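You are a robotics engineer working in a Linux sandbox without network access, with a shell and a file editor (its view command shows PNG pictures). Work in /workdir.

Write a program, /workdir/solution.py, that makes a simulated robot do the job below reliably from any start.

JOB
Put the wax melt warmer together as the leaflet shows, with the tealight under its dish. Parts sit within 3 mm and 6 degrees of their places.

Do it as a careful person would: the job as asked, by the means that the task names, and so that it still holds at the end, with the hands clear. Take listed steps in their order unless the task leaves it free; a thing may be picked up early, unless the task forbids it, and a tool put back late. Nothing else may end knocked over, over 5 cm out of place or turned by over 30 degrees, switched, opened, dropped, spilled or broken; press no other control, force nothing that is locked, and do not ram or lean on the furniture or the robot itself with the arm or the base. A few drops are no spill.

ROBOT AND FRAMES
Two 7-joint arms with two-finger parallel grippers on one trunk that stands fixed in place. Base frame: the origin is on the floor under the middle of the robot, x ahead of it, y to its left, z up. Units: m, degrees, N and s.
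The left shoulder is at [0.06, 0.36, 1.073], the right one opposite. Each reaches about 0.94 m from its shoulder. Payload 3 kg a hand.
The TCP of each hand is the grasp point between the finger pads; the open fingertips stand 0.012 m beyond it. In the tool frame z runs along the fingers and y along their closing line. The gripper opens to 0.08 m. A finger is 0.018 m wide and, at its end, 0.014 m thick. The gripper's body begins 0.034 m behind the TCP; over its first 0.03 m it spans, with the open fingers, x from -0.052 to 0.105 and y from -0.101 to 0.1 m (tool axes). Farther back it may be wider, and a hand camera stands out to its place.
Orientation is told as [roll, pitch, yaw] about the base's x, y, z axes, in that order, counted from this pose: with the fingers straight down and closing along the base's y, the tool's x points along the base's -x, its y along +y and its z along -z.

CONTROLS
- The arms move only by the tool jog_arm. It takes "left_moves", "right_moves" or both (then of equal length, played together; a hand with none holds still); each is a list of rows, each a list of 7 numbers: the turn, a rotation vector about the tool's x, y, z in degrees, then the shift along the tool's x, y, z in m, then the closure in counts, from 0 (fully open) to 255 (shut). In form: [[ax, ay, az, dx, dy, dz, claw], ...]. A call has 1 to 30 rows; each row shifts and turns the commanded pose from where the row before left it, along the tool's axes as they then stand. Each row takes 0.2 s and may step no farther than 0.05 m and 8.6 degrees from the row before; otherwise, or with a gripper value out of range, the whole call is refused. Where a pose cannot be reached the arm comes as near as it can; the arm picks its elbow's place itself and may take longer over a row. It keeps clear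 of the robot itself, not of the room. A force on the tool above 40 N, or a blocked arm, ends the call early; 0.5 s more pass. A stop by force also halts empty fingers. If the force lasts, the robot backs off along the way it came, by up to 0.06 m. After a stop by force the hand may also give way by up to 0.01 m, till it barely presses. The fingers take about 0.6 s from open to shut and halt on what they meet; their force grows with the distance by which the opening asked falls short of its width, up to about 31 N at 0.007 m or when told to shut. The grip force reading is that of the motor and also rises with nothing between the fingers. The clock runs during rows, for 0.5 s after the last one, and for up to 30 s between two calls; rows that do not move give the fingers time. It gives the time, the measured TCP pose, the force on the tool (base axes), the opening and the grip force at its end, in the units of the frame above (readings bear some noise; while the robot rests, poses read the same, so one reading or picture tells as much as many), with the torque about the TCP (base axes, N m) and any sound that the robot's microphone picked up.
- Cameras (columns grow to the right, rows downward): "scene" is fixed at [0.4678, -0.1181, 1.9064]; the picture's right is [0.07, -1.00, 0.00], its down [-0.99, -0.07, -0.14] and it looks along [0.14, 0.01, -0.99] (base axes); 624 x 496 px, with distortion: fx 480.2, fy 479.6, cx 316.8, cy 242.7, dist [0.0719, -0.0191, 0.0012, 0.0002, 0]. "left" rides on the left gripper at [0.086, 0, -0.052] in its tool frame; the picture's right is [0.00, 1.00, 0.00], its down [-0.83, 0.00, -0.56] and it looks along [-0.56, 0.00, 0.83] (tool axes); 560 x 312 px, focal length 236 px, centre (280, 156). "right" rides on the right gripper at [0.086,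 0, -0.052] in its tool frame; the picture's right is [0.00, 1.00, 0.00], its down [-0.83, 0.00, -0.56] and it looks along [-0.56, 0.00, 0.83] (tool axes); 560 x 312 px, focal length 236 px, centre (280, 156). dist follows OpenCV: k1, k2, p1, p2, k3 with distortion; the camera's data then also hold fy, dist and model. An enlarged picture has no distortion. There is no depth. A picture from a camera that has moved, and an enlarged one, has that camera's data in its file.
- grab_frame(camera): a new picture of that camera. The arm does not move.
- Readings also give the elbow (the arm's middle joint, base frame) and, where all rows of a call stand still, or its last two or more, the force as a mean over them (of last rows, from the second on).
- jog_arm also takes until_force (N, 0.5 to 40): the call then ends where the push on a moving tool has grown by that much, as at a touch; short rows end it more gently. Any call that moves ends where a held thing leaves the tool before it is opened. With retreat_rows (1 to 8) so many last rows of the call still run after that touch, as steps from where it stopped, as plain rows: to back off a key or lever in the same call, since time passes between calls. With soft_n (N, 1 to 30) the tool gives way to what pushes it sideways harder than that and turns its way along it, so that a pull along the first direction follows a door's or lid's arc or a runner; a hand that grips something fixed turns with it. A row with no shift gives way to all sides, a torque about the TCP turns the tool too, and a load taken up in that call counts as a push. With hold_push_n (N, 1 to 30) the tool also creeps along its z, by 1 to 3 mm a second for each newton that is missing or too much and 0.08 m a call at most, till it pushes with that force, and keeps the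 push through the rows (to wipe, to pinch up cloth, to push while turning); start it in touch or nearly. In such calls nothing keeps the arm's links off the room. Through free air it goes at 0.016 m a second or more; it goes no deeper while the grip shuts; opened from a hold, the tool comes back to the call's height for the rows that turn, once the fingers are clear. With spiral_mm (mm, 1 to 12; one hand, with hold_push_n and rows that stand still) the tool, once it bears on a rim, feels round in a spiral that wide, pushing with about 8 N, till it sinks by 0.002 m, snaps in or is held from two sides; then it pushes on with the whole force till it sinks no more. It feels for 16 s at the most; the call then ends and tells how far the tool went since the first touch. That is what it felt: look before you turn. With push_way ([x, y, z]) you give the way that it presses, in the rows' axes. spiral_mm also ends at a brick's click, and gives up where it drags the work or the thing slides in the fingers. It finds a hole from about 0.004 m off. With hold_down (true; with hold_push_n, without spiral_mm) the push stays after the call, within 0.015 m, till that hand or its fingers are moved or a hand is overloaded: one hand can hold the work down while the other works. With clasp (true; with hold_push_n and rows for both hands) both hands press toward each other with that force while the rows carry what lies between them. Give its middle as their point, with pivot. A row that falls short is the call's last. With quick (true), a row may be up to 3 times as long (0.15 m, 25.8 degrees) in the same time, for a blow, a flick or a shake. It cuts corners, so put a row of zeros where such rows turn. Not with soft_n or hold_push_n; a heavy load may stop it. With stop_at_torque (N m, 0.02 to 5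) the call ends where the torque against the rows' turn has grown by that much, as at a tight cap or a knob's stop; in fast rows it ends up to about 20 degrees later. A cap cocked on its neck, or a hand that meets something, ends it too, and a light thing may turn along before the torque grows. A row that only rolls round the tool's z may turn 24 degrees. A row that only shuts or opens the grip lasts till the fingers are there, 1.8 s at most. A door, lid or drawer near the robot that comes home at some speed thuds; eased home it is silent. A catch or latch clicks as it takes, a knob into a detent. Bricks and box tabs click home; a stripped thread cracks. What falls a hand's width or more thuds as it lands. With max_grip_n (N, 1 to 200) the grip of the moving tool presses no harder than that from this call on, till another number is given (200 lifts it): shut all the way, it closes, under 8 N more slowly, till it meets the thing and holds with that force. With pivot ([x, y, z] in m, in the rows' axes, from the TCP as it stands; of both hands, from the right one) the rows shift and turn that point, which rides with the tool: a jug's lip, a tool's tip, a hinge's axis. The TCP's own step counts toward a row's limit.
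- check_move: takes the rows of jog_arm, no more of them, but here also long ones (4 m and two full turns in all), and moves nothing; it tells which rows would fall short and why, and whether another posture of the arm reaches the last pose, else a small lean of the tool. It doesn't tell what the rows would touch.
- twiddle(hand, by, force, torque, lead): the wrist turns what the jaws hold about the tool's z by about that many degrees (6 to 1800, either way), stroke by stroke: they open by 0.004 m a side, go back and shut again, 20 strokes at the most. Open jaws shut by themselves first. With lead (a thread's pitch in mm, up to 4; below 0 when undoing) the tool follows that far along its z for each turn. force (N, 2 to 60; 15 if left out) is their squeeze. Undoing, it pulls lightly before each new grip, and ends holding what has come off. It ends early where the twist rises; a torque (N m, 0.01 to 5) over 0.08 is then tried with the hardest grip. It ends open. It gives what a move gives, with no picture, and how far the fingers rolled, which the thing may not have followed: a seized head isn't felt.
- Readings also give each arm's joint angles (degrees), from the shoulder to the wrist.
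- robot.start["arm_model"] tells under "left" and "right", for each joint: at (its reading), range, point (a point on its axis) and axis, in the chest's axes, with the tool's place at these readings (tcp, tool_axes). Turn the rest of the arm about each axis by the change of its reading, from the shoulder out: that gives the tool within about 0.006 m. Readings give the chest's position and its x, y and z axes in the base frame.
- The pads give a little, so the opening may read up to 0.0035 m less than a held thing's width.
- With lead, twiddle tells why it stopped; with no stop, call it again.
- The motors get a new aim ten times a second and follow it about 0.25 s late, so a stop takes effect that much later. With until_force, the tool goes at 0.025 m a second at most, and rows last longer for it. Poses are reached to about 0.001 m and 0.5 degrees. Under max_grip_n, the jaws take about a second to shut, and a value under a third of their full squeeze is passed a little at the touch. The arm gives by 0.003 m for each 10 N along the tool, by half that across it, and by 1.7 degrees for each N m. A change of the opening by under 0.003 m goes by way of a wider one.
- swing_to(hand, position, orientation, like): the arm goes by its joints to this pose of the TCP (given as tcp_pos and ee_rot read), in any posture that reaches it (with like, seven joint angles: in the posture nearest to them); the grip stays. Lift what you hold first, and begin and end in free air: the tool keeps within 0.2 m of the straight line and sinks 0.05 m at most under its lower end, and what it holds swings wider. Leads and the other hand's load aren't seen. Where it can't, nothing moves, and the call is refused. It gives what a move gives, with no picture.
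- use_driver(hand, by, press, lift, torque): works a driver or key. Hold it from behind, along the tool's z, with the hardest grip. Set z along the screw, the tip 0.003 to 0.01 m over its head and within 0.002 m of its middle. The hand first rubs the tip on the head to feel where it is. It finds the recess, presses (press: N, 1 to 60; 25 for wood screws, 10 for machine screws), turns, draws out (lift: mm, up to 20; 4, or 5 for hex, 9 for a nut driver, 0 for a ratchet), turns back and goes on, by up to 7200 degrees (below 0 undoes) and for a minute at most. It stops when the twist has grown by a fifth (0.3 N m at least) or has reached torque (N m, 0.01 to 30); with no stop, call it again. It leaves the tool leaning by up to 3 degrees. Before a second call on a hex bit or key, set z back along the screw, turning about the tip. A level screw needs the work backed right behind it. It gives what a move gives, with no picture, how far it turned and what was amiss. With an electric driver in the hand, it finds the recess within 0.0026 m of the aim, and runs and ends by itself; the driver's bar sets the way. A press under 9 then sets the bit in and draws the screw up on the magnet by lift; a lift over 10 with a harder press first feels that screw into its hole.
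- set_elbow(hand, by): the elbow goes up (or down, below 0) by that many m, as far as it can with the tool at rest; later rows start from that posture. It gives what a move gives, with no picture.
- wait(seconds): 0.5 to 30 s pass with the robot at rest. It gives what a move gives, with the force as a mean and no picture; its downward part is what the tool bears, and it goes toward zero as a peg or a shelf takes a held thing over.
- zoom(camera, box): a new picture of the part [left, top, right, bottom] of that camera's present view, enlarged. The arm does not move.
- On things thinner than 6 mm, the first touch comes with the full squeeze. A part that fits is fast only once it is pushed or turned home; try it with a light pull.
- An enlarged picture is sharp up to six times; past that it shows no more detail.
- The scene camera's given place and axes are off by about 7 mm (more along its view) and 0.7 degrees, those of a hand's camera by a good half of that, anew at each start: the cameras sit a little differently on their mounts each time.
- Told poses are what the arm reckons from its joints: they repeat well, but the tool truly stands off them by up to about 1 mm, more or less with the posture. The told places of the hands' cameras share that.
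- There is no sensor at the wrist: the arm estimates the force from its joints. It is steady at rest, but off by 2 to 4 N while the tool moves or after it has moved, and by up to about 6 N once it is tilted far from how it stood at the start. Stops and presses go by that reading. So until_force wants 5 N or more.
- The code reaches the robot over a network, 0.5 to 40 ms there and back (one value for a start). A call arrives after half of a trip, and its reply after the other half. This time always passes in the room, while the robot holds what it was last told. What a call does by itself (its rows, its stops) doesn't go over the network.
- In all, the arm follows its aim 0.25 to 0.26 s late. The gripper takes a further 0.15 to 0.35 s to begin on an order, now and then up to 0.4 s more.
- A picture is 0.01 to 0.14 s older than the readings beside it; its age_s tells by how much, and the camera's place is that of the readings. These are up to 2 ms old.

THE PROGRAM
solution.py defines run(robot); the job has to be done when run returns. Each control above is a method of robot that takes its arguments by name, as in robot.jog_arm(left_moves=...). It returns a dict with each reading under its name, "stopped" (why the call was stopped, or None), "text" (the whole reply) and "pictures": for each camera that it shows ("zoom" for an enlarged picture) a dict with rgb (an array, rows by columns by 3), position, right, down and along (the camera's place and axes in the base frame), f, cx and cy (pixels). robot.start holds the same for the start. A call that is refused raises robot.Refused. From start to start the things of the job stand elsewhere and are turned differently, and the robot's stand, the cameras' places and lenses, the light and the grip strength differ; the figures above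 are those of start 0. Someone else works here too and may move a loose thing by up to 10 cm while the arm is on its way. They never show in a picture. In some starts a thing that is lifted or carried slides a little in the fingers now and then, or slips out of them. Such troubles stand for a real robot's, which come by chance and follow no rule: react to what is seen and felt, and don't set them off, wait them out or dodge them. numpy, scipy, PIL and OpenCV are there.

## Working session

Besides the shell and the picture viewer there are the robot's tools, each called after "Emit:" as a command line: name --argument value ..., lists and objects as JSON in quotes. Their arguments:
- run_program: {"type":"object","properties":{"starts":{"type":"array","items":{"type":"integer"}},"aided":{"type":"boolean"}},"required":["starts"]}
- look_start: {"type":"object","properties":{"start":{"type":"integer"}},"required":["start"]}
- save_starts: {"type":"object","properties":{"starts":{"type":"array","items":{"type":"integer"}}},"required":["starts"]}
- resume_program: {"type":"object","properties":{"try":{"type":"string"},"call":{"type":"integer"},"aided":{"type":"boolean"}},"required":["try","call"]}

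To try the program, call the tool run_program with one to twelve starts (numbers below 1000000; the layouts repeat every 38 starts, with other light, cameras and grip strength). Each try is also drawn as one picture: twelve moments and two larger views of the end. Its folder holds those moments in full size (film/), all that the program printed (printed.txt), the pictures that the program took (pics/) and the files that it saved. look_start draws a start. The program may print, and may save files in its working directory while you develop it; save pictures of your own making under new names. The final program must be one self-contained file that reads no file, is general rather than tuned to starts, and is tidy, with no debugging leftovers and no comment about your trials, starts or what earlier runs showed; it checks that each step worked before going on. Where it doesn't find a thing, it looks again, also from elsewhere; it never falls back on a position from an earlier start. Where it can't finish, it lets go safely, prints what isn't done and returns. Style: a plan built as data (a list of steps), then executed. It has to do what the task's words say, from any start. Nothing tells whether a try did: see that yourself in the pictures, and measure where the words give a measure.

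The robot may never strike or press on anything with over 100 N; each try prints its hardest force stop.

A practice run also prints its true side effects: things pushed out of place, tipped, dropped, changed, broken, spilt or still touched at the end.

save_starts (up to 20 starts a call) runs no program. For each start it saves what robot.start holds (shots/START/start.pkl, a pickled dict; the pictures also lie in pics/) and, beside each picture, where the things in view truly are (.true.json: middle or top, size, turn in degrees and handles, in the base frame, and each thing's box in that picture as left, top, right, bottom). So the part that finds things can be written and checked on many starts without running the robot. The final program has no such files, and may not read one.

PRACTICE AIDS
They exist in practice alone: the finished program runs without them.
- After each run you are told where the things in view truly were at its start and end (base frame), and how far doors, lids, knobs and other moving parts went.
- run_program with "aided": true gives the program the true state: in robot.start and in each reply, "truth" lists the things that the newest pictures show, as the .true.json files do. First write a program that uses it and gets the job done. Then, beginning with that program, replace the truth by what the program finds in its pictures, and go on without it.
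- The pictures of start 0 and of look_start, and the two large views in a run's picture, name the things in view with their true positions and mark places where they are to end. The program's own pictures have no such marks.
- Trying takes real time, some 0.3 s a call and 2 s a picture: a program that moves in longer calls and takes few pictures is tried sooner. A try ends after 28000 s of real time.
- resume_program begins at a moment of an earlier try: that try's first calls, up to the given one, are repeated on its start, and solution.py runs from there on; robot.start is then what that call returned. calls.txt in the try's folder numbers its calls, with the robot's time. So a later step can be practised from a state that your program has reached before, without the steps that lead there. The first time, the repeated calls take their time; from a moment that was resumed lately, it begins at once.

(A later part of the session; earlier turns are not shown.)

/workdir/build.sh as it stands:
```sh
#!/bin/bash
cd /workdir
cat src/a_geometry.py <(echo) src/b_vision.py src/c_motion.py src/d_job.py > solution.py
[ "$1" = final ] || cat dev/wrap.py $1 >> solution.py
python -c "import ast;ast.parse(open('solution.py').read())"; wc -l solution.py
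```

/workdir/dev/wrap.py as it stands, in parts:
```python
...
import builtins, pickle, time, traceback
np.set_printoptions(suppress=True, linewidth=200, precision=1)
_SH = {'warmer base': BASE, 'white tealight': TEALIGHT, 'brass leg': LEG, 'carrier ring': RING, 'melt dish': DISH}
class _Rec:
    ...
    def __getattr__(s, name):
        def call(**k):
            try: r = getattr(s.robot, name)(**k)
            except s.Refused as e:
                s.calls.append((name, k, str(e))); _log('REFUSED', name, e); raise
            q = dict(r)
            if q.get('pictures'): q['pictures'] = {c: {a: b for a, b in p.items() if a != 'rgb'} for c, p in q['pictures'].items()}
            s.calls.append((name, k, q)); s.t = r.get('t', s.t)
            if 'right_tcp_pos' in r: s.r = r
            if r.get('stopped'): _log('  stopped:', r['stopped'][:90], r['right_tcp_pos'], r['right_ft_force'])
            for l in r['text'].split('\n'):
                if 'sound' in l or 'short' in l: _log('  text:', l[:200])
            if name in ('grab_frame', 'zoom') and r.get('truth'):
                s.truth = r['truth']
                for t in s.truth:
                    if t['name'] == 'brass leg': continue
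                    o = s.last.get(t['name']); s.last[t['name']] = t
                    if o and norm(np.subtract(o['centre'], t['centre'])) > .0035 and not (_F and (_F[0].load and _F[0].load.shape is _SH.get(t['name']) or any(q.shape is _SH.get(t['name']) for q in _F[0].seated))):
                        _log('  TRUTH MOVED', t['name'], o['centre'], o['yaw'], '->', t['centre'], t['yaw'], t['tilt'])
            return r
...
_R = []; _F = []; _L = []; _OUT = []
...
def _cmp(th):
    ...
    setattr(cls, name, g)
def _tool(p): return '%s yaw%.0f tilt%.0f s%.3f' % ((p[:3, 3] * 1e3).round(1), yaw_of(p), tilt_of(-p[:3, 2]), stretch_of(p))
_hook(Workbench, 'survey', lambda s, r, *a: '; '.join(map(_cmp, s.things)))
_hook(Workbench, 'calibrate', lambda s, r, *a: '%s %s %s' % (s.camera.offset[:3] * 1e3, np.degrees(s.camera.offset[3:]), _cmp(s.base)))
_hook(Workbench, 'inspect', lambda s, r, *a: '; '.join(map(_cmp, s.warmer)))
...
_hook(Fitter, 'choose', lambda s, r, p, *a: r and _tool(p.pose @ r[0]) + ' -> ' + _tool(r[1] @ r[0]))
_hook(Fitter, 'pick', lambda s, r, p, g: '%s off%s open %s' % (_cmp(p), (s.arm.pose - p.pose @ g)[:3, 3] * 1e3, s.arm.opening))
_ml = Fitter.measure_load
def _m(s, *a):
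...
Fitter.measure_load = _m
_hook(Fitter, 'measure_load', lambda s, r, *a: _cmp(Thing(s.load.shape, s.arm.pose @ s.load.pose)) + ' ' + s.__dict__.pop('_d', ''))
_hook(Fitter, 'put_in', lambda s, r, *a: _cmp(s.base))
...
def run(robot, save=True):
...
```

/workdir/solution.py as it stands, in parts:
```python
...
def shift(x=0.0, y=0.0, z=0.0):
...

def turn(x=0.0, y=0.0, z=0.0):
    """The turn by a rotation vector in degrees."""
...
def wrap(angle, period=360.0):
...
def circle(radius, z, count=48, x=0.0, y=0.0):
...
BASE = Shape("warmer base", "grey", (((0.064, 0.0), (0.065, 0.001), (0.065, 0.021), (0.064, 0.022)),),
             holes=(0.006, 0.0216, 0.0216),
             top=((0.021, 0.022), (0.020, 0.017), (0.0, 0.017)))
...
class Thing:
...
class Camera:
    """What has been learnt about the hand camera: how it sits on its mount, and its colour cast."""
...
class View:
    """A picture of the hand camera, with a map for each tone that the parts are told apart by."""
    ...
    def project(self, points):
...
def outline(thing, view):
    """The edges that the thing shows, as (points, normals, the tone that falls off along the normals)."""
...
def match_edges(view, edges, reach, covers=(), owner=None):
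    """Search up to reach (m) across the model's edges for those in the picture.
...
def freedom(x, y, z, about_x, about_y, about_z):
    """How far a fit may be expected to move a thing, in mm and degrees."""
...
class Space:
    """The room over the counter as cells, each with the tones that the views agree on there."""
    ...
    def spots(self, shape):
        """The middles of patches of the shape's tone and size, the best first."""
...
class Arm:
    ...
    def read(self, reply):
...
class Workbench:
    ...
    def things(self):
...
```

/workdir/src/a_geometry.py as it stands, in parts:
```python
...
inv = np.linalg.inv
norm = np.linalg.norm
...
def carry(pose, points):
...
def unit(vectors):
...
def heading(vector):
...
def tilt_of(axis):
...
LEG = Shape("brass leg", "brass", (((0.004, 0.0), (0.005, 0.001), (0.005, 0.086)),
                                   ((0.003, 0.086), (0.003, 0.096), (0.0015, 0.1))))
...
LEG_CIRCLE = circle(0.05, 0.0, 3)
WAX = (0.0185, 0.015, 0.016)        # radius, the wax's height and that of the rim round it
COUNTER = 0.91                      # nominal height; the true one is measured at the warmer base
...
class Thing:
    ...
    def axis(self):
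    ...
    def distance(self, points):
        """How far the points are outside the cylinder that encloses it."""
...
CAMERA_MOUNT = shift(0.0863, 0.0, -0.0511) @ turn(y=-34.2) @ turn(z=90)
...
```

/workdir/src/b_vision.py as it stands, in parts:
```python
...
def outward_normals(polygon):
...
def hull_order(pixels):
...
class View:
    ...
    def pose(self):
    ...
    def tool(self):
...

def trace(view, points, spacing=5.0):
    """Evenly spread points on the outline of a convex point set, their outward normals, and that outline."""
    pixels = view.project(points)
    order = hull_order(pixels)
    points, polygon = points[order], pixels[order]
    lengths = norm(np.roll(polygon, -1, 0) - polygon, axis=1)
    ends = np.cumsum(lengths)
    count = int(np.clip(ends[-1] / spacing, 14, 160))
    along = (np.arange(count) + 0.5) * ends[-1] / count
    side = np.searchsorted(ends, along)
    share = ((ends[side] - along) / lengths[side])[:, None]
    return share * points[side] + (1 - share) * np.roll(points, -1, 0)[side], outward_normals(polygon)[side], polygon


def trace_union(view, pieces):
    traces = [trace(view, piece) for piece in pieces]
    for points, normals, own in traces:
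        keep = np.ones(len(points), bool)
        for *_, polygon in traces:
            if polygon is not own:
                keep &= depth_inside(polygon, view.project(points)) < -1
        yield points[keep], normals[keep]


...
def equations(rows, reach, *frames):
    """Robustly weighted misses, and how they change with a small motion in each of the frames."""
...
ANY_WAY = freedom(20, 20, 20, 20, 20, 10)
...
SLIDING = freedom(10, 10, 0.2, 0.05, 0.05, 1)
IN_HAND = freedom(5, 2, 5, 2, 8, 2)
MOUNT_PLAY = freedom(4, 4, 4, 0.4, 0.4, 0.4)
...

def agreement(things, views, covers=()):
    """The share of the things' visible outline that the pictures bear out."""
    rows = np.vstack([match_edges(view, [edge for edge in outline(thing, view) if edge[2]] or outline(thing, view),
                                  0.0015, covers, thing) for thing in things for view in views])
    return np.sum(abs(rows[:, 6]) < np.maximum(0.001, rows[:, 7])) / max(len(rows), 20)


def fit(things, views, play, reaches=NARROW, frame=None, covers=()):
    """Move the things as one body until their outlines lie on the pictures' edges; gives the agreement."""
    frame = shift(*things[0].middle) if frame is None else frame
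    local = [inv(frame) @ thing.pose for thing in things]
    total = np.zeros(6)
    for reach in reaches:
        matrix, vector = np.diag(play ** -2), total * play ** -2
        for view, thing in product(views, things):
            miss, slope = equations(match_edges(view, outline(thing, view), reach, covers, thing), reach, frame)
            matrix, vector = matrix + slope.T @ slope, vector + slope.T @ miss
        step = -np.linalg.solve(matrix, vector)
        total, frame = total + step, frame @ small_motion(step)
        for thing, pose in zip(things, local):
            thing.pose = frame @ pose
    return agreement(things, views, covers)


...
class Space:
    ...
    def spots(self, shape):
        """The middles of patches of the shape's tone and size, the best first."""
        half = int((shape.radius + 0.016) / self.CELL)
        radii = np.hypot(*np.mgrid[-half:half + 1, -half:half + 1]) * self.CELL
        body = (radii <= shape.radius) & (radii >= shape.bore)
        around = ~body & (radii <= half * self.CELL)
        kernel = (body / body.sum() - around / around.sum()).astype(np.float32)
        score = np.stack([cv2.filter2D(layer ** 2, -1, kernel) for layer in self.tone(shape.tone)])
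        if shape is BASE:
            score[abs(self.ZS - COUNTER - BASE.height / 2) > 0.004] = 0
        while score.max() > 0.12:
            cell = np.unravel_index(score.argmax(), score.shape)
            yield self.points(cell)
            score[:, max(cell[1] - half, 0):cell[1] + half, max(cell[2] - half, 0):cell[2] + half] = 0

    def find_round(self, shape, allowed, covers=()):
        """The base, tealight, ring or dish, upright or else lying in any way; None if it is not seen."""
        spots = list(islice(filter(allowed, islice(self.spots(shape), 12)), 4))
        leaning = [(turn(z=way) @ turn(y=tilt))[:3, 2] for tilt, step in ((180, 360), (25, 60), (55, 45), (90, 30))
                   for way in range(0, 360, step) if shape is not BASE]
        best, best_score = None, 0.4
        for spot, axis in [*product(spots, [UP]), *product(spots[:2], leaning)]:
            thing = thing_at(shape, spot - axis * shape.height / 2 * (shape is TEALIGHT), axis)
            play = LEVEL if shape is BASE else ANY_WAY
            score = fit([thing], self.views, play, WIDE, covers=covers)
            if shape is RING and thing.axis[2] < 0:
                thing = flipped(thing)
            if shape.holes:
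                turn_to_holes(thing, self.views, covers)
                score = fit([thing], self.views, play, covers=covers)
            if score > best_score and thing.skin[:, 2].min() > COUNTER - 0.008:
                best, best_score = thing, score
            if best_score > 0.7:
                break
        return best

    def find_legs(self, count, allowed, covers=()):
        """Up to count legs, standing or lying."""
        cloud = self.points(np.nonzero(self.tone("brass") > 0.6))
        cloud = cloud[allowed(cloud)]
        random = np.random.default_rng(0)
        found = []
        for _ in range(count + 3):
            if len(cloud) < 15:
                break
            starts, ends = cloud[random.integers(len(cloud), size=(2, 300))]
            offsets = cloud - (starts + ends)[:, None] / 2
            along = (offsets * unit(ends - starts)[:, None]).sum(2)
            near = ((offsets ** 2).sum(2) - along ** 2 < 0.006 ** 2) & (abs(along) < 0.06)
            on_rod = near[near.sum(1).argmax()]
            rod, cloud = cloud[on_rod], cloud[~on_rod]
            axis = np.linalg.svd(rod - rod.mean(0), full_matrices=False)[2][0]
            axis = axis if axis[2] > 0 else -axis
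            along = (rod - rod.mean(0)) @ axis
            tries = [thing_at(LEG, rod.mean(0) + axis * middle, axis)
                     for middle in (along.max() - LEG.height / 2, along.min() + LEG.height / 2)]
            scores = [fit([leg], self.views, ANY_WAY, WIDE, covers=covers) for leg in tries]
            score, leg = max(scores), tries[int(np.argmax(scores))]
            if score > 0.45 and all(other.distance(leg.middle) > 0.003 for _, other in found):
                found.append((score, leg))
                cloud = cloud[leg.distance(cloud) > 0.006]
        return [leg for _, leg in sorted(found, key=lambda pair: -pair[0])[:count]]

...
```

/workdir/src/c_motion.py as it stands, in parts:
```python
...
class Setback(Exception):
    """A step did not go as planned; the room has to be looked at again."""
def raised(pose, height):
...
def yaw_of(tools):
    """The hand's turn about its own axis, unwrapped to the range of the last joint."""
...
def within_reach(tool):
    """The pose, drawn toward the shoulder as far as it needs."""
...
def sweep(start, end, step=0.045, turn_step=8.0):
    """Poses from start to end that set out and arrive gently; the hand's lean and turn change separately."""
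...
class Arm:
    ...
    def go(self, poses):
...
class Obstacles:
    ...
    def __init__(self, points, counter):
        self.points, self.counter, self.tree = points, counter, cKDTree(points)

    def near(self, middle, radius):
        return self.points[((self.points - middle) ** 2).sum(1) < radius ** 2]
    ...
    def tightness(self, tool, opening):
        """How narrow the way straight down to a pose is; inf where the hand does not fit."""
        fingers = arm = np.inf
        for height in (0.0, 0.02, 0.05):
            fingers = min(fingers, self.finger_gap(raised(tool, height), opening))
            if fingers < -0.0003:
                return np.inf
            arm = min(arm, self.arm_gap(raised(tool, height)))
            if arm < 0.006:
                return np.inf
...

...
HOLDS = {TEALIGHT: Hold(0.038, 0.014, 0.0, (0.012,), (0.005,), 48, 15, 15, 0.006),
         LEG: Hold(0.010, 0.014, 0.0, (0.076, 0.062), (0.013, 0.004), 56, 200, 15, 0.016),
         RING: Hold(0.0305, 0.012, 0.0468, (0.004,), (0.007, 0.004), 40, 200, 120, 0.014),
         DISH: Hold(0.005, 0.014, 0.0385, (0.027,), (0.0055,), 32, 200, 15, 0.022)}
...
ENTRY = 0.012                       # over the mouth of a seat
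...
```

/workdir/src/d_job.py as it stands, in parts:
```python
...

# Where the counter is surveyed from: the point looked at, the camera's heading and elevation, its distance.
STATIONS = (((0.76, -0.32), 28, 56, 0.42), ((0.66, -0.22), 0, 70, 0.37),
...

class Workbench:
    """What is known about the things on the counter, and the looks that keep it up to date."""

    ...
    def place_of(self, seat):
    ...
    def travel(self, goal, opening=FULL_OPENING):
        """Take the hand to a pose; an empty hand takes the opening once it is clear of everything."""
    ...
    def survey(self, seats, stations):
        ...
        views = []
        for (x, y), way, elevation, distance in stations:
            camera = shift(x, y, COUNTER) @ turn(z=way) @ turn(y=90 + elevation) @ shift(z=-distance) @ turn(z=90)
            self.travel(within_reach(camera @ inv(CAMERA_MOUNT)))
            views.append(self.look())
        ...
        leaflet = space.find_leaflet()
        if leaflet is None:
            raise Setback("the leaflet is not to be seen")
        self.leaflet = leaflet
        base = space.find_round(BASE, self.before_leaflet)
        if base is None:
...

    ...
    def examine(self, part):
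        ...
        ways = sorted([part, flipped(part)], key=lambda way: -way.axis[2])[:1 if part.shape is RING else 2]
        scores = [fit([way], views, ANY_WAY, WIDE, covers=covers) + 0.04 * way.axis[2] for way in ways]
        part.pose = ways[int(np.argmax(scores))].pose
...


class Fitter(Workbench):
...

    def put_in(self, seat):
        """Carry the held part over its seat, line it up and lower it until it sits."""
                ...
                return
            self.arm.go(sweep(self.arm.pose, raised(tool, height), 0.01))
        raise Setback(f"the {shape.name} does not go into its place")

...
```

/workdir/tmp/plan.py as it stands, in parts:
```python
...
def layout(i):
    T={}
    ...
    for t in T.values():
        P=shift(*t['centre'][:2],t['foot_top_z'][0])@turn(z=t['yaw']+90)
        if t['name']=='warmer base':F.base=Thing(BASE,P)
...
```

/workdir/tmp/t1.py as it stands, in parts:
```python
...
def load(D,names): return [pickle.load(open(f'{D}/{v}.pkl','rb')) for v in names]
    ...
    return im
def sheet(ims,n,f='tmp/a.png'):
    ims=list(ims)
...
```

```bash
cd /workdir && cat > tmp/lib.py <<'E'
import glob,sys,os,json
from PIL import Image
exec(compile(open('/workdir/solution.py').read() if '_Rec' in open('/workdir/solution.py').read() else open('/workdir/solution.py').read()+open('/workdir/dev/wrap.py').read(),'solution.py','exec'));P=builtins.print
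SH=_SH
class Run:
    def __init__(s,D):
        s.D=D=D if '/' in D else 'runs/'+D;s.start,s.calls=pickle.load(open(D+'/calls.pkl','rb'))
        files=sorted(f for f in glob.glob(D+'/pics/*.png') if not os.path.basename(f).startswith('000'))
        s.idx=[i+1 for i,c in enumerate(s.calls) if c[0] in('grab_frame','zoom')];s.files=dict(zip(s.idx,files))
        s.cam=Camera();s.log=open(D+'/log.txt').read().split('\n');s.view(s.idx[0])
        for l in s.log:
            if ' calibrate ' in l:
                v=[float(x) for p in l.split('[')[1:3] for x in p.split(']')[0].split()];s.cam.offset=freedom(*v)
    def pic(s,n):
        p=dict(list(s.calls[n-1][2]['pictures'].values())[0]);p['rgb']=np.array(Image.open(s.files[n]).convert('RGB'));return p
    def reading(s,n): return next(c[2] for c in s.calls[:n][::-1] if 'right_opening' in c[2])
    def view(s,n,held=None): return View(s.pic(n),s.cam,s.reading(n)['right_opening'],held)
    def views(s,a,b): return [s.view(n) for n in s.idx if a<=n<=b]
    def before(s,n,k): return [i for i in s.idx if i<=n][-k:]
    def truth(s,ns):
        T={}
        for n in ns:
            for t in s.calls[n-1][2].get('truth') or []: T[t['name'],tuple(np.round(t['centre'],2))]=t
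        return list(T.values())
    def events(s,w): return [(int(l.split()[0]),l) for l in s.log if len(l.split())>2 and l.split()[2]==w]
    def surveys(s):
        out=[];cur=[]
        for n in s.idx+[None]:
            if n and s.calls[n-1][0]=='grab_frame' and s.reading(n)['right_tcp_pos'][2]>1.12: cur.append(n)
            else:
                if len(cur)>=3: out.append(cur)
                cur=[]
        return out
def mk(t): return Thing(SH[t['name']],shift(*t['centre'][:2],t['foot_top_z'][0])@turn(z=t['yaw']+90))
def overlay(v,things,size=400,edges=None,covers=(),pad=1.2):
    E=edges if edges is not None else [e for t in things for e in outline(t,v)]
    r=match_edges(v,E,.0015,covers,things and things[0]);uv=v.project(r[:,:3])
    al=v.project(np.vstack([e[0] for e in E])).clip(0,[560,312]);c=(al.min(0)+al.max(0))/2;k=size/(np.ptp(al,axis=0).max()*pad)
    M=np.array([[k,0,size/2-k*c[0]],[0,k,size/2-k*c[1]]]);im=cv2.warpAffine((255*((v.rgb-6).clip(0,255)/255)**.7).astype('u1'),M,(size,size),flags=cv2.INTER_CUBIC)
    for (u,w),m,s in zip(uv,r[:,6],r[:,7]):
        col=(255,0,255) if np.isnan(m) else (0,255,0) if abs(m)<max(.0005,.5*s) else (255,0,0) if m>0 else (0,80,255)
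        cv2.circle(im,(int(16*(k*u+M[0,2])),int(16*(k*w+M[1,2]))),20,col,-1,cv2.LINE_AA,4)
    return im
def rgb(v): return (v.rgb-6).clip(0,255).astype('u1')
def tone(v,*n): return np.dstack([(v.tones[k]*255).astype('u1') for k in (n*3)[:3]])
def sheet(ims,n,f='tmp/a.png'):
    ims=list(ims)
    while len(ims)%n: ims.append(0*ims[0])
    Image.fromarray(np.vstack([np.hstack(ims[i:i+n]) for i in range(0,len(ims),n)])).save(f)
class Replay:
    class Refused(Exception): pass
    def __init__(s,r): s.r=r;s.start=r.start;s.n=0
    def __getattr__(s,name):
        def call(**k):
            c=s.r.calls[s.n];s.n+=1
            assert c[0]==name,('diverged',s.n,c[0],name)
            if isinstance(c[2],str): raise s.Refused(c[2])
            q=dict(c[2])
            if s.n in s.r.files: q['pictures']={list(q['pictures'])[0]:s.r.pic(s.n)}
            return q
        return call
def replay(D):
    run(Replay(Run(D)),False);return _L
E
cat > tmp/x.py <<'E'
from lib import *
r=Run('008_start0');V=r.views(159,170);q=Run('008_start9')
W=[q.view(n) for n in q.before(129,3)]
sheet([rgb(v) for v in V[:3]]+[tone(v,'brass','grey','wood') for v in V[:3]]+[rgb(v) for v in W]+[tone(v,'brass','grey','wood') for v in W],3)
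S=Space(V);P(list(islice(S.spots(BASE),6)))
E
python tmp/x.py
```

```text
[array([ 0.6, -0.2,  0.9]), array([ 0.9, -0.2,  0.9]), array([ 1. , -0.6,  0.9]), array([ 0.9, -0.7,  0.9]), array([ 0.8, -0.6,  0.9]), array([0.7, 0.2, 0.9])]
```

View /workdir/tmp/a.png

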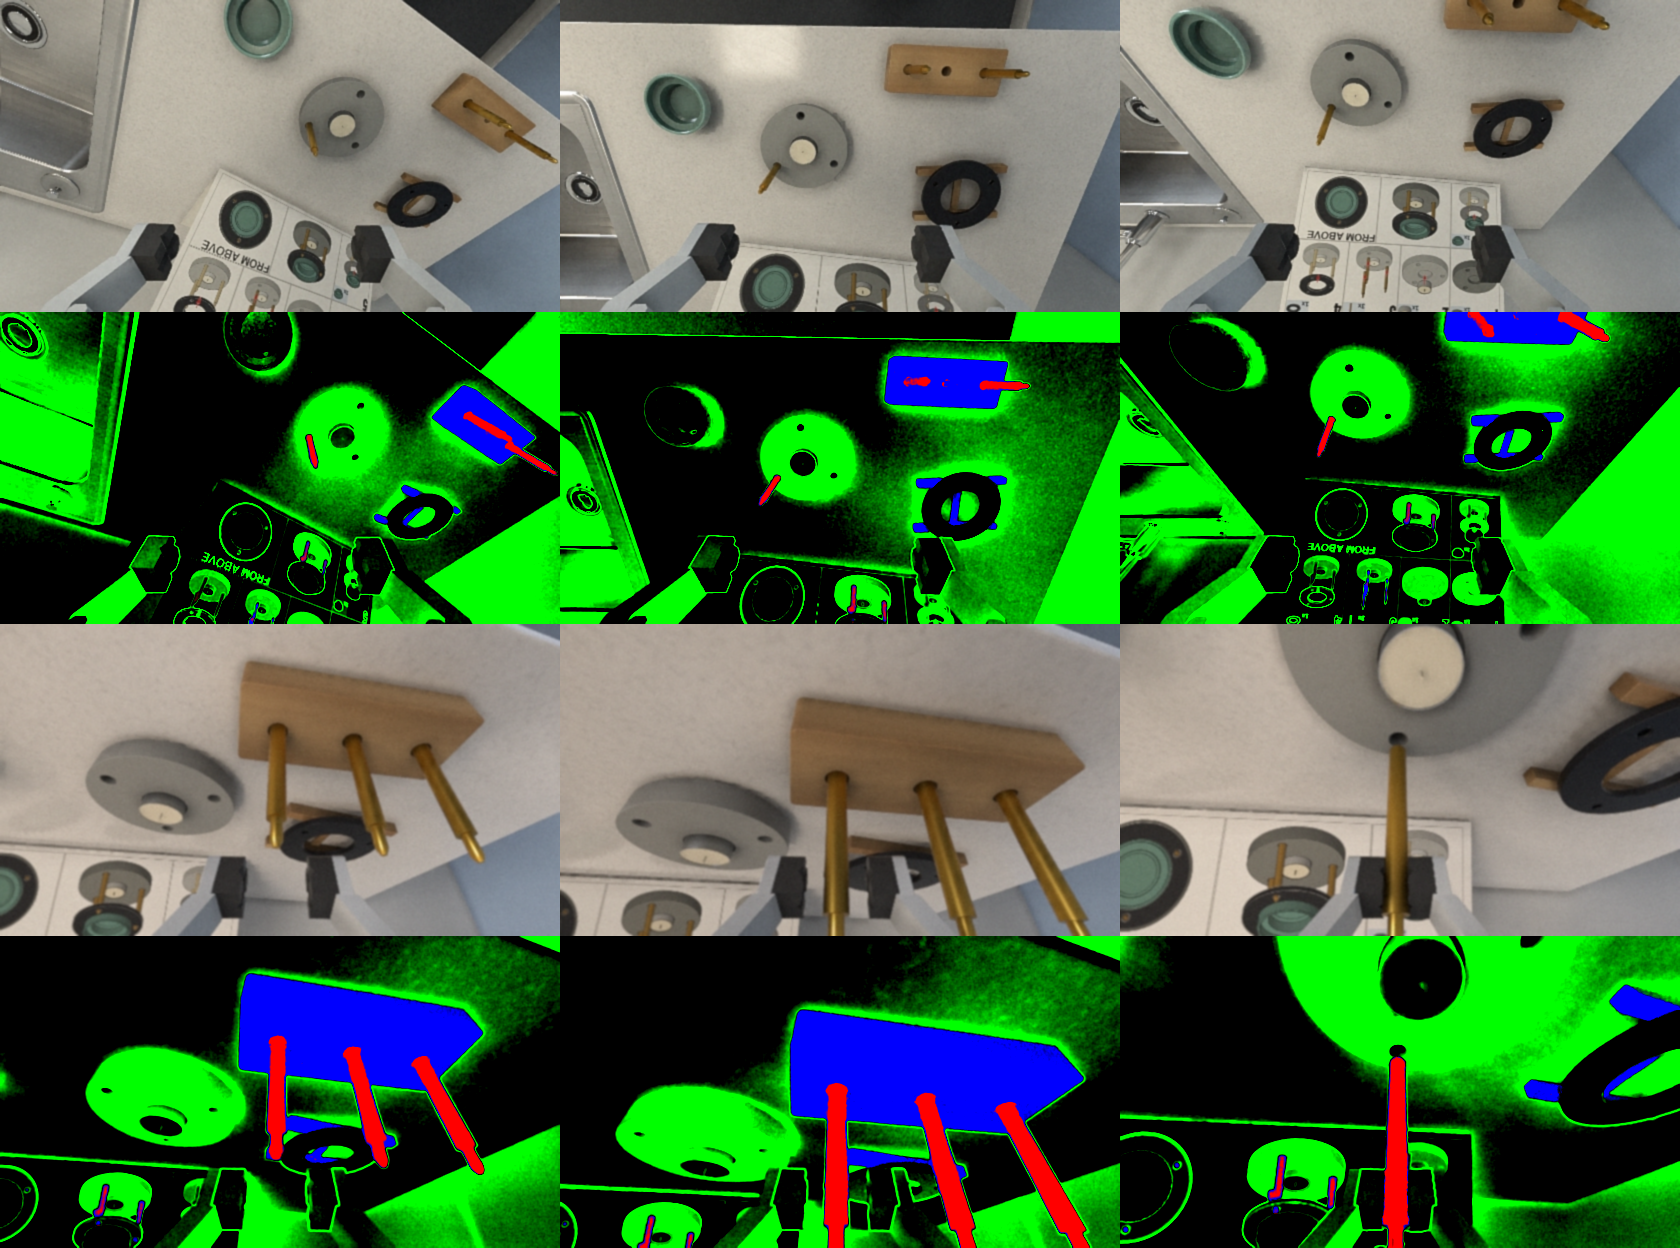

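```bash
cd /workdir && cat > tmp/x.py <<'E'
from lib import *
ims=[]
for D,ns in (('008_start9',(55,58,70,75,106)),('008_start0',(31,34,46,51,66))):
  q=Run(D)
  for n in ns:
    n=q.before(n,1)[0];v=q.view(n);t=[mk(t) for t in q.truth([n]) if 'tea' in t['name']][0]
    m=t.middle;fit([t],[v],SLIDING);P(n,(t.middle-m)*1e3);ims.append(overlay(v,[t],330))
q=Run('008_start9');V=q.views(1,14);t=[mk(t) for t in q.truth(q.idx[:4]) if 'carrier' in t['name']][0];fit([t],V,ANY_WAY)
ims+=[overlay(v,[t],330) for v in V]
sheet(ims,5)
E
python tmp/x.py
```

```text
55 [ 0.5 -1.   0. ]
58 [ 0.7 -1.   0.2]
70 [ 1.6 -0.6  0.2]
75 [3.3 0.2 0.2]
106 [ 0.4 -0.4  0. ]
31 [0.3 0.2 0.1]
34 [ 0.4  0.2 -0. ]
46 [0.8 0.2 0.1]
51 [1.  0.2 0.1]
66 [-0.6  0.4  0. ]
```

View /workdir/tmp/a.png

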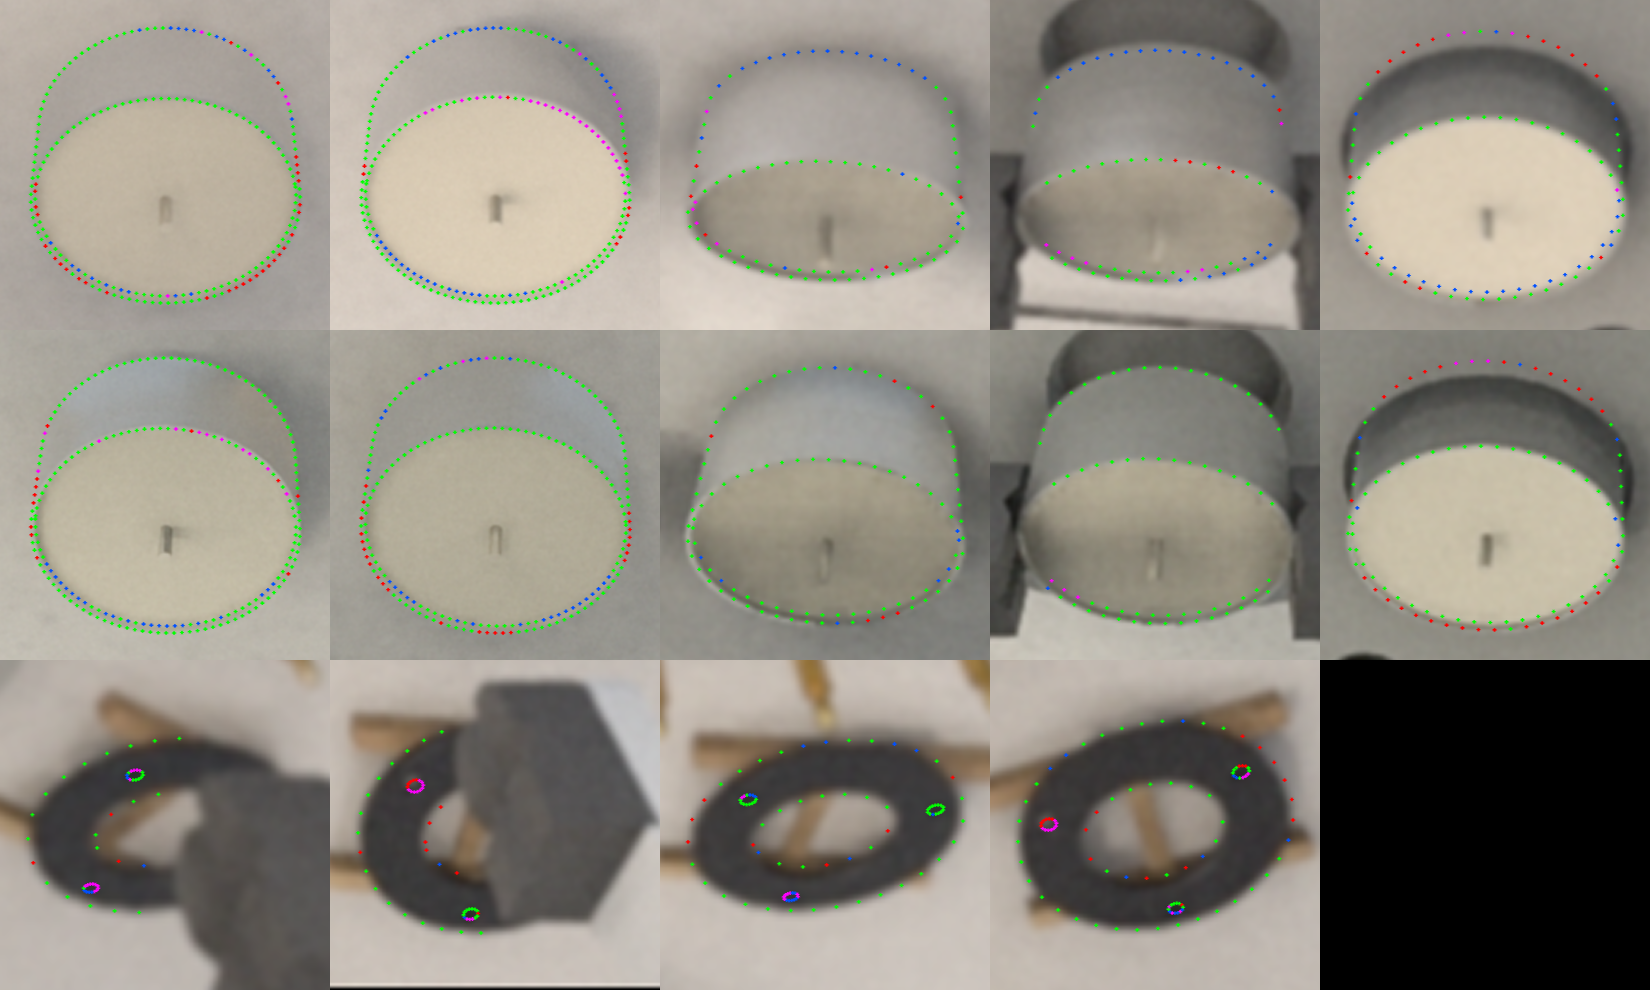

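```bash
cd /workdir && cat > tmp/ed.py <<'E'
class F:
    def __init__(s,n): s.n='/workdir/'+n;s.t=open(s.n).read()
    def r(s,a,b,all=False):
        assert a in s.t,('missing',a[:80]);assert all or s.t.count(a)==1,('many',a[:80]);s.t=s.t.replace(a,b);return s
    def between(s,a,z,b):
        i=s.t.index(a);j=s.t.index(z,i+1) if z else len(s.t);s.t=s.t[:i]+b+s.t[j:];return s
    def __enter__(s): return s
    def __exit__(s,e,*k):
        if e is None: open(s.n,'w').write(s.t)
A,B,C,D,W='src/a_geometry.py','src/b_vision.py','src/c_motion.py','src/d_job.py','dev/wrap.py'
E
cat > tmp/e.py <<'E'
from ed import *
with F(A) as f: f.r('WAX = (0.0185,','WAX = (0.0187,')
with F(B) as f:
    f.between('def trace(view','def trace_union','''def trace(view, points):
    """Points on the outline of a convex point set, denser where it bends; their outward normals; that outline."""
    pixels = view.project(points)
    order = hull_order(pixels)
    points, polygon = points[order], pixels[order]
    normals = outward_normals(polygon)
    lengths = norm(np.roll(polygon, -1, 0) - polygon, axis=1)
    lengths += np.minimum(10 * norm(np.roll(normals, -1, 0) - np.roll(normals, 1, 0), axis=1), 3 * lengths)
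    ends = np.cumsum(lengths)
    count = int(np.clip(ends[-1] / 6, 8, 160))
    along = (np.arange(count) + 0.5) * ends[-1] / count
    side = np.searchsorted(ends, along)
    share = ((ends[side] - along) / lengths[side])[:, None]
    return share * points[side] + (1 - share) * np.roll(points, -1, 0)[side], normals[side], polygon


''')
    f.between('def agreement(','def fit(','''def agreement(things, views, covers=()):
    """The share of the things' visible outline that the pictures bear out, by edges of their own tone if any."""
    rows = []
    for thing, view in product(things, views):
        edges = outline(thing, view)
        own = [edge for edge in edges if edge[2] == thing.shape.tone]
        rows.append(match_edges(view, own or edges, 0.0015, covers, thing))
    *_, miss, size = np.vstack(rows).T
    return np.sum(abs(miss) < np.maximum(0.001, size)) / max(len(miss), 20)


def match_thing(thing, view, reach, covers):
    rows = match_edges(view, outline(thing, view), reach, covers, thing)
    if thing.shape is LEG:          # so thin that its width in a picture must not count as a sign of its distance
        across = unit(np.cross(thing.axis, view.pose[:3, 3] - thing.middle))
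        share = rows[:, 3:6] @ across
        rows[abs(share) > 0.98, 3:6] = np.outer(share[abs(share) > 0.98], across)
    return rows


''')
    f.r("equations(match_edges(view, outline(thing, view), reach, covers, thing), reach, frame)","equations(match_thing(thing, view, reach, covers), reach, frame)")
    f.r("(radii >= shape.bore)","(radii >= shape.radius - 0.024)")
    f.r('''        leaning = [(turn''','''        if shape is BASE:           # its shadow draws the spot aside
            spots = [spot + step for spot in spots for step in (np.zeros(3), *circle(0.014, 0.0, 6))]
        leaning = [(turn''')
    f.between('    def find_legs','            axis = np.linalg.svd','''    def find_legs(self, count, allowed, covers=()):
        """Up to count legs, standing or lying."""
        brass = self.tone("brass")
        cloud, weights = self.points(np.nonzero(brass > 0.6)), brass[brass > 0.6] ** 6
        left = allowed(cloud)
        random = np.random.default_rng(0)
        found = []
        for _ in range(count + 3):
            cloud, weights = cloud[left], weights[left]
            if len(cloud) < 15:
                break
            starts, ends = random.choice(cloud, (2, 300), p=weights / weights.sum())
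            ends[:60, :2] = starts[:60, :2]
            offsets = cloud - (starts + ends)[:, None] / 2
            along = (offsets * unit(ends - starts)[:, None]).sum(2)
            near = ((offsets ** 2).sum(2) - along ** 2 < 0.006 ** 2) & (abs(along) < 0.06)
            left = ~near[(near @ weights).argmax()]
            rod = cloud[~left]
''')
    f.r("cloud = cloud[leg.distance(cloud) > 0.006]","left &= leg.distance(cloud) > 0.006")
    f.r("            scores = [fit([leg]","            if tilt_of(axis) < 20:\n                tries.append(Thing(LEG, shift(*rod.mean(0)[:2], COUNTER + 0.005)))\n            scores = [fit([leg]")
    f.r("IN_HAND = freedom(5, 2, 5, 2, 8, 2)","IN_HAND = freedom(0.4, 1, 2, 1, 3, 1)")
with F(C) as f:
    f.r('''        self.points, self.counter, self.tree = points, counter, cKDTree(points)
''','''        self.points, self.counter, self.tree = points, counter, cKDTree(points)
        self.judged = {}
''')
    f.r('''the hand does not fit."""
        fingers''','''the hand does not fit."""
        key = (opening, *np.round(tool[:3, 3] * 2000), *np.round(tool[:3, :3].ravel() * 50))
        if key not in self.judged:
            self.judged[key] = self.judge(tool, opening)
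        return self.judged[key]

    def judge(self, tool, opening):
        fingers''')
with F(D) as f:
    f.between("# Where the counter is surveyed","class Workbench",'''# The counter is surveyed from these points (x, y), each with the point that the camera looks at.
STATIONS = (((0.44, -0.52), (0.76, -0.28)), ((0.60, -0.38), (0.76, -0.26)), ((0.58, -0.06), (0.76, -0.15)),
            ((0.44, 0.08), (0.76, -0.13)), ((0.37, -0.21), (0.73, -0.21)))
FURTHER_STATIONS = (((0.48, -0.08), (0.68, 0.08)), ((0.46, 0.10), (0.68, 0.04)),
                    ((0.48, -0.36), (0.70, -0.52)), ((0.50, -0.60), (0.72, -0.48)))
SURVEY_HEIGHT = 0.35


''')
    f.between("        for (x, y), way, elevation","            self.travel(within_reach(camera",'''        for eye, target in stations:
            sight = unit(np.r_[np.subtract(target, eye), -SURVEY_HEIGHT])
            camera = shift(*eye, COUNTER + SURVEY_HEIGHT) @ turn(z=heading(sight)) @ turn(y=tilt_of(sight)) @ turn(z=90)
''')
    f.r('''        if leaflet is None:
            raise Setback("the leaflet is not to be seen")
        self.leaflet = leaflet
''','''        self.leaflet = self.leaflet if leaflet is None else leaflet
        if self.leaflet is None:
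            raise Setback("the leaflet is not to be seen")
''')
    f.r("+ 0.04 * way.axis[2]","+ 0.15 * way.axis[2]")
    f.r('''                return
            self.arm.go(sweep(self.arm.pose, raised(tool, height), 0.01))''','''                return
            self.learn_from_touch(self.place_of(seat)[2, 3] + hold.depth)
            self.arm.go(sweep(self.arm.pose, raised(self.arm.pose, ENTRY), 0.01))''')
    f.r('''    def put_in(self''','''    def learn_from_touch(self, level):
        """The held part's foot has touched at this level: that tells how far from the camera it is."""
        if not HOLDS[self.load.shape].offset:
            foot = self.load.pose[:3, 3]
            sight = unit(foot - CAMERA_MOUNT[:3, 3])
            further = (level - carry(self.arm.pose, foot)[2]) / (self.arm.pose[2, :3] @ sight)
            self.load.pose = shift(*sight * np.clip(further, -0.008, 0.008)) @ self.load.pose

    def put_in(self''')
with F(W) as f:
    f.r("np.set_printoptions(suppress=True, linewidth=200, precision=1)","np.set_printoptions(suppress=True, linewidth=200, precision=1)\n_G = {}")
    f.r("'%s %s %s' % (s.camera.offset[:3] * 1e3, np.degrees(s.camera.offset[3:]), _cmp(s.base))","'[%.2f %.2f %.2f] [%.3f %.3f %.3f] %s' % (*s.camera.offset[:3] * 1e3, *np.degrees(s.camera.offset[3:]), _cmp(s.base))")
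    f.r("def _tool(p)","""def _inhand(s, th, first=False):
    T = [t for t in _R[0].truth if _SH.get(t['name']) is th.shape]
    if not T: return ''
    t = min(T, key=lambda t: norm(t['centre'] - s.arm.pose[:3, 3])); v = np.r_[carry(inv(s.arm.pose), t['centre']) * 1e3, wrap(t['yaw'] - yaw_of(s.arm.pose))]
    if first: _G['v'] = v; return ''
    return ' TRUE slid %s' % (v - _G['v'])
def _tool(p)""")
    f.r("s.arm.opening))\n_ml","s.arm.opening) + _inhand(s, p, True))\n_ml")
    f.r("s.__dict__.pop('_d', ''))","s.__dict__.pop('_d', '') + _inhand(s, s.load))")
E
python tmp/e.py && ./build.sh
```

```text
1380 solution.py
```

Emit:
run_program --starts '[0,9,2,24]' --aided true

```text
start 0: the program ran to its end; ended at 525 s after 331 calls; force stops 0; side effects: none; picture: runs/009_start0/film.png
truly, at the start (base frame, m): warmer base middle [0.644, -0.267, 0.921], turned 93.0 degrees; white tealight middle [0.76, -0.221, 0.921], turned 165.0 degrees; brass leg middle [0.534, -0.026, 0.964], turned -92.0 degrees; brass leg middle [0.532, -0.076, 0.964], turned -92.0 degrees; brass leg middle [0.531, -0.126, 0.964], turned -92.0 degrees; carrier ring middle [0.721, -0.018, 0.928], turned -87.0 degrees; melt dish middle [0.581, -0.438, 0.926], turned -38.0 degrees; leg rack middle [0.532, -0.076, 0.923], turned -92.0 degrees; ring rest middle [0.721, -0.018, 0.917], turned -87.0 degrees
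truly, at the end (base frame, m): warmer base middle [0.644, -0.267, 0.921], turned 93.0 degrees; white tealight middle [0.645, -0.267, 0.937], turned 157.0 degrees; brass leg middle [0.667, -0.222, 0.966], turned -103.0 degrees; brass leg middle [0.594, -0.27, 0.966], turned -129.0 degrees; brass leg middle [0.672, -0.309, 0.966], turned -130.0 degrees; carrier ring middle [0.645, -0.267, 1.006], turned -147.0 degrees; melt dish middle [0.581, -0.438, 0.926], turned -38.0 degrees; leg rack middle [0.532, -0.076, 0.923], turned -92.0 degrees; ring rest middle [0.721, -0.018, 0.917], turned -87.0 degrees; leaflet middle [0.951, -0.205, 1.043], turned -97.0 degrees
Setback: the tealight does not sit in its place | Setback: the tealight is not where it was seen | Setback: the tealight is not where it was seen | Setback: the tealight is not where it was seen | Setback: the tealight is not where it was seen | Not done: put the tealight into the base's recess | Not done: set the melt dish into the ring

start 9: the program ran to its end; ended at 391 s after 268 calls; force stops 0; side effects: mw leg1 on the floor; mw leg0 is still touched; picture: runs/009_start9/film.png
truly, at the start (base frame, m): warmer base middle [0.826, -0.228, 0.921], turned -93.0 degrees; white tealight middle [0.679, -0.315, 0.921], turned 69.0 degrees; brass leg middle [0.7, -0.048, 0.964], turned -84.0 degrees; brass leg middle [0.704, -0.098, 0.964], turned -84.0 degrees; brass leg middle [0.709, -0.148, 0.964], turned -84.0 degrees; carrier ring middle [0.873, -0.039, 0.928], turned -94.0 degrees; melt dish middle [0.816, -0.422, 0.926], turned 3.0 degrees; leg rack middle [0.704, -0.098, 0.923], turned -84.0 degrees; ring rest middle [0.873, -0.039, 0.917], turned -94.0 degrees
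truly, at the end (base frame, m): warmer base middle [0.826, -0.228, 0.921], turned -93.0 degrees; white tealight middle [0.826, -0.229, 0.937], turned 64.0 degrees; brass leg middle [0.656, -0.335, 1.154], turned -67.0 degrees; brass leg middle [0.541, -0.529, 0.005], turned -172.0 degrees; brass leg middle [0.876, -0.231, 0.966], turned -91.0 degrees; carrier ring middle [0.873, -0.039, 0.928], turned -94.0 degrees; melt dish middle [0.816, -0.422, 0.926], turned 3.0 degrees; leg rack middle [0.704, -0.098, 0.923], turned -84.0 degrees
Setback: the brass leg does not go into its place | Setback: the brass leg does not go into its place | Setback: the fingers do not hold the brass leg | Setback: the brass leg does not go into its place | Setback: the fingers do not hold the brass leg | Not done: stand the second leg in the base | Not done: stand the third leg in the base | Not done: lay the carrier ring on the legs' pins | Not do

start 2: the program ran to its end; ended at 422 s after 275 calls; force stops 0; side effects: mw leg2 is still touched; picture: runs/009_start2/film.png
truly, at the start (base frame, m): warmer base middle [0.68, -0.277, 0.921], turned -82.0 degrees; white tealight middle [0.75, -0.398, 0.921], turned -58.0 degrees; brass leg middle [0.542, 0.025, 0.964], turned -88.0 degrees; brass leg middle [0.544, -0.025, 0.964], turned -88.0 degrees; brass leg middle [0.545, -0.075, 0.964], turned -88.0 degrees; carrier ring middle [0.745, -0.08, 0.928], turned -86.0 degrees; melt dish middle [0.6, -0.433, 0.926], turned 53.0 degrees; leg rack middle [0.544, -0.025, 0.923], turned -88.0 degrees; ring rest middle [0.745, -0.08, 0.917], turned -86.0 degrees
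truly, at the end (base frame, m): warmer base middle [0.682, -0.278, 0.921], turned -80.0 degrees; white tealight middle [0.682, -0.278, 0.937], turned -48.0 degrees; brass leg middle [0.542, 0.025, 0.964], turned -88.0 degrees; brass leg middle [0.544, -0.025, 0.964], turned -88.0 degrees; brass leg middle [0.666, -0.324, 0.978], turned -97.0 degrees; carrier ring middle [0.745, -0.08, 0.928], turned -86.0 degrees; melt dish middle [0.6, -0.433, 0.926], turned 53.0 degrees; ring rest middle [0.745, -0.08, 0.917], turned -86.0 degrees; leaflet middle [0.948, -0.299, 1.043], turned -87.0 degrees; leg rack middle [0.544, -0.025, 0.923], turned -88.0 degrees
Setback: the tealight is no longer where it was | Setback: the brass leg is no longer where it was | Setback: the brass leg does not go into its place | Setback: the brass leg does not go into its place | Setback: the brass leg does not go into its place | Not done: stand the first leg in the base | Not done: stand the second leg in the base | Not done: stand the third leg in the base | Not done:

start 24: the program ran to its end; ended at 396 s after 260 calls; force stops 0; side effects: none; picture: runs/009_start24/film.png
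truly, at the start (base frame, m): warmer base middle [0.827, -0.281, 0.921], turned -6.0 degrees; white tealight middle [0.688, -0.323, 0.921], turned 178.0 degrees; brass leg middle [0.672, -0.054, 0.964], turned -88.0 degrees; brass leg middle [0.673, -0.104, 0.964], turned -88.0 degrees; brass leg middle [0.675, -0.154, 0.964], turned -88.0 degrees; carrier ring middle [0.802, -0.083, 0.928], turned -87.0 degrees; melt dish middle [0.756, -0.456, 0.926], turned -15.0 degrees
truly, at the end (base frame, m): warmer base middle [0.827, -0.281, 0.921], turned -6.0 degrees; white tealight middle [0.827, -0.28, 0.939], turned 169.0 degrees; brass leg middle [0.672, -0.054, 0.964], turned -88.0 degrees; brass leg middle [0.851, -0.462, 0.915], turned 98.0 degrees; brass leg middle [0.837, -0.307, 0.937], turned -96.0 degrees; carrier ring middle [0.802, -0.083, 0.928], turned -87.0 degrees; melt dish middle [0.756, -0.456, 0.926], turned -15.0 degrees; ring rest middle [0.802, -0.083, 0.917], turned -87.0 degrees; leaflet middle [1.044, -0.252, 1.043], turned -100.0 degrees; leg rack middle [0.673, -0.104, 0.923], turned -88.0 degrees
Setback: the tealight is no longer where it was | Setback: the brass leg does not sit in its place | Setback: the brass leg does not sit in its place | Setback: the hand cannot get at the tealight | Setback: the hand cannot get at the tealight | Not done: put the tealight into the base's recess | Not done: stand the first leg in the base | Not done: stand the second leg in the base | Not done: sta
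```

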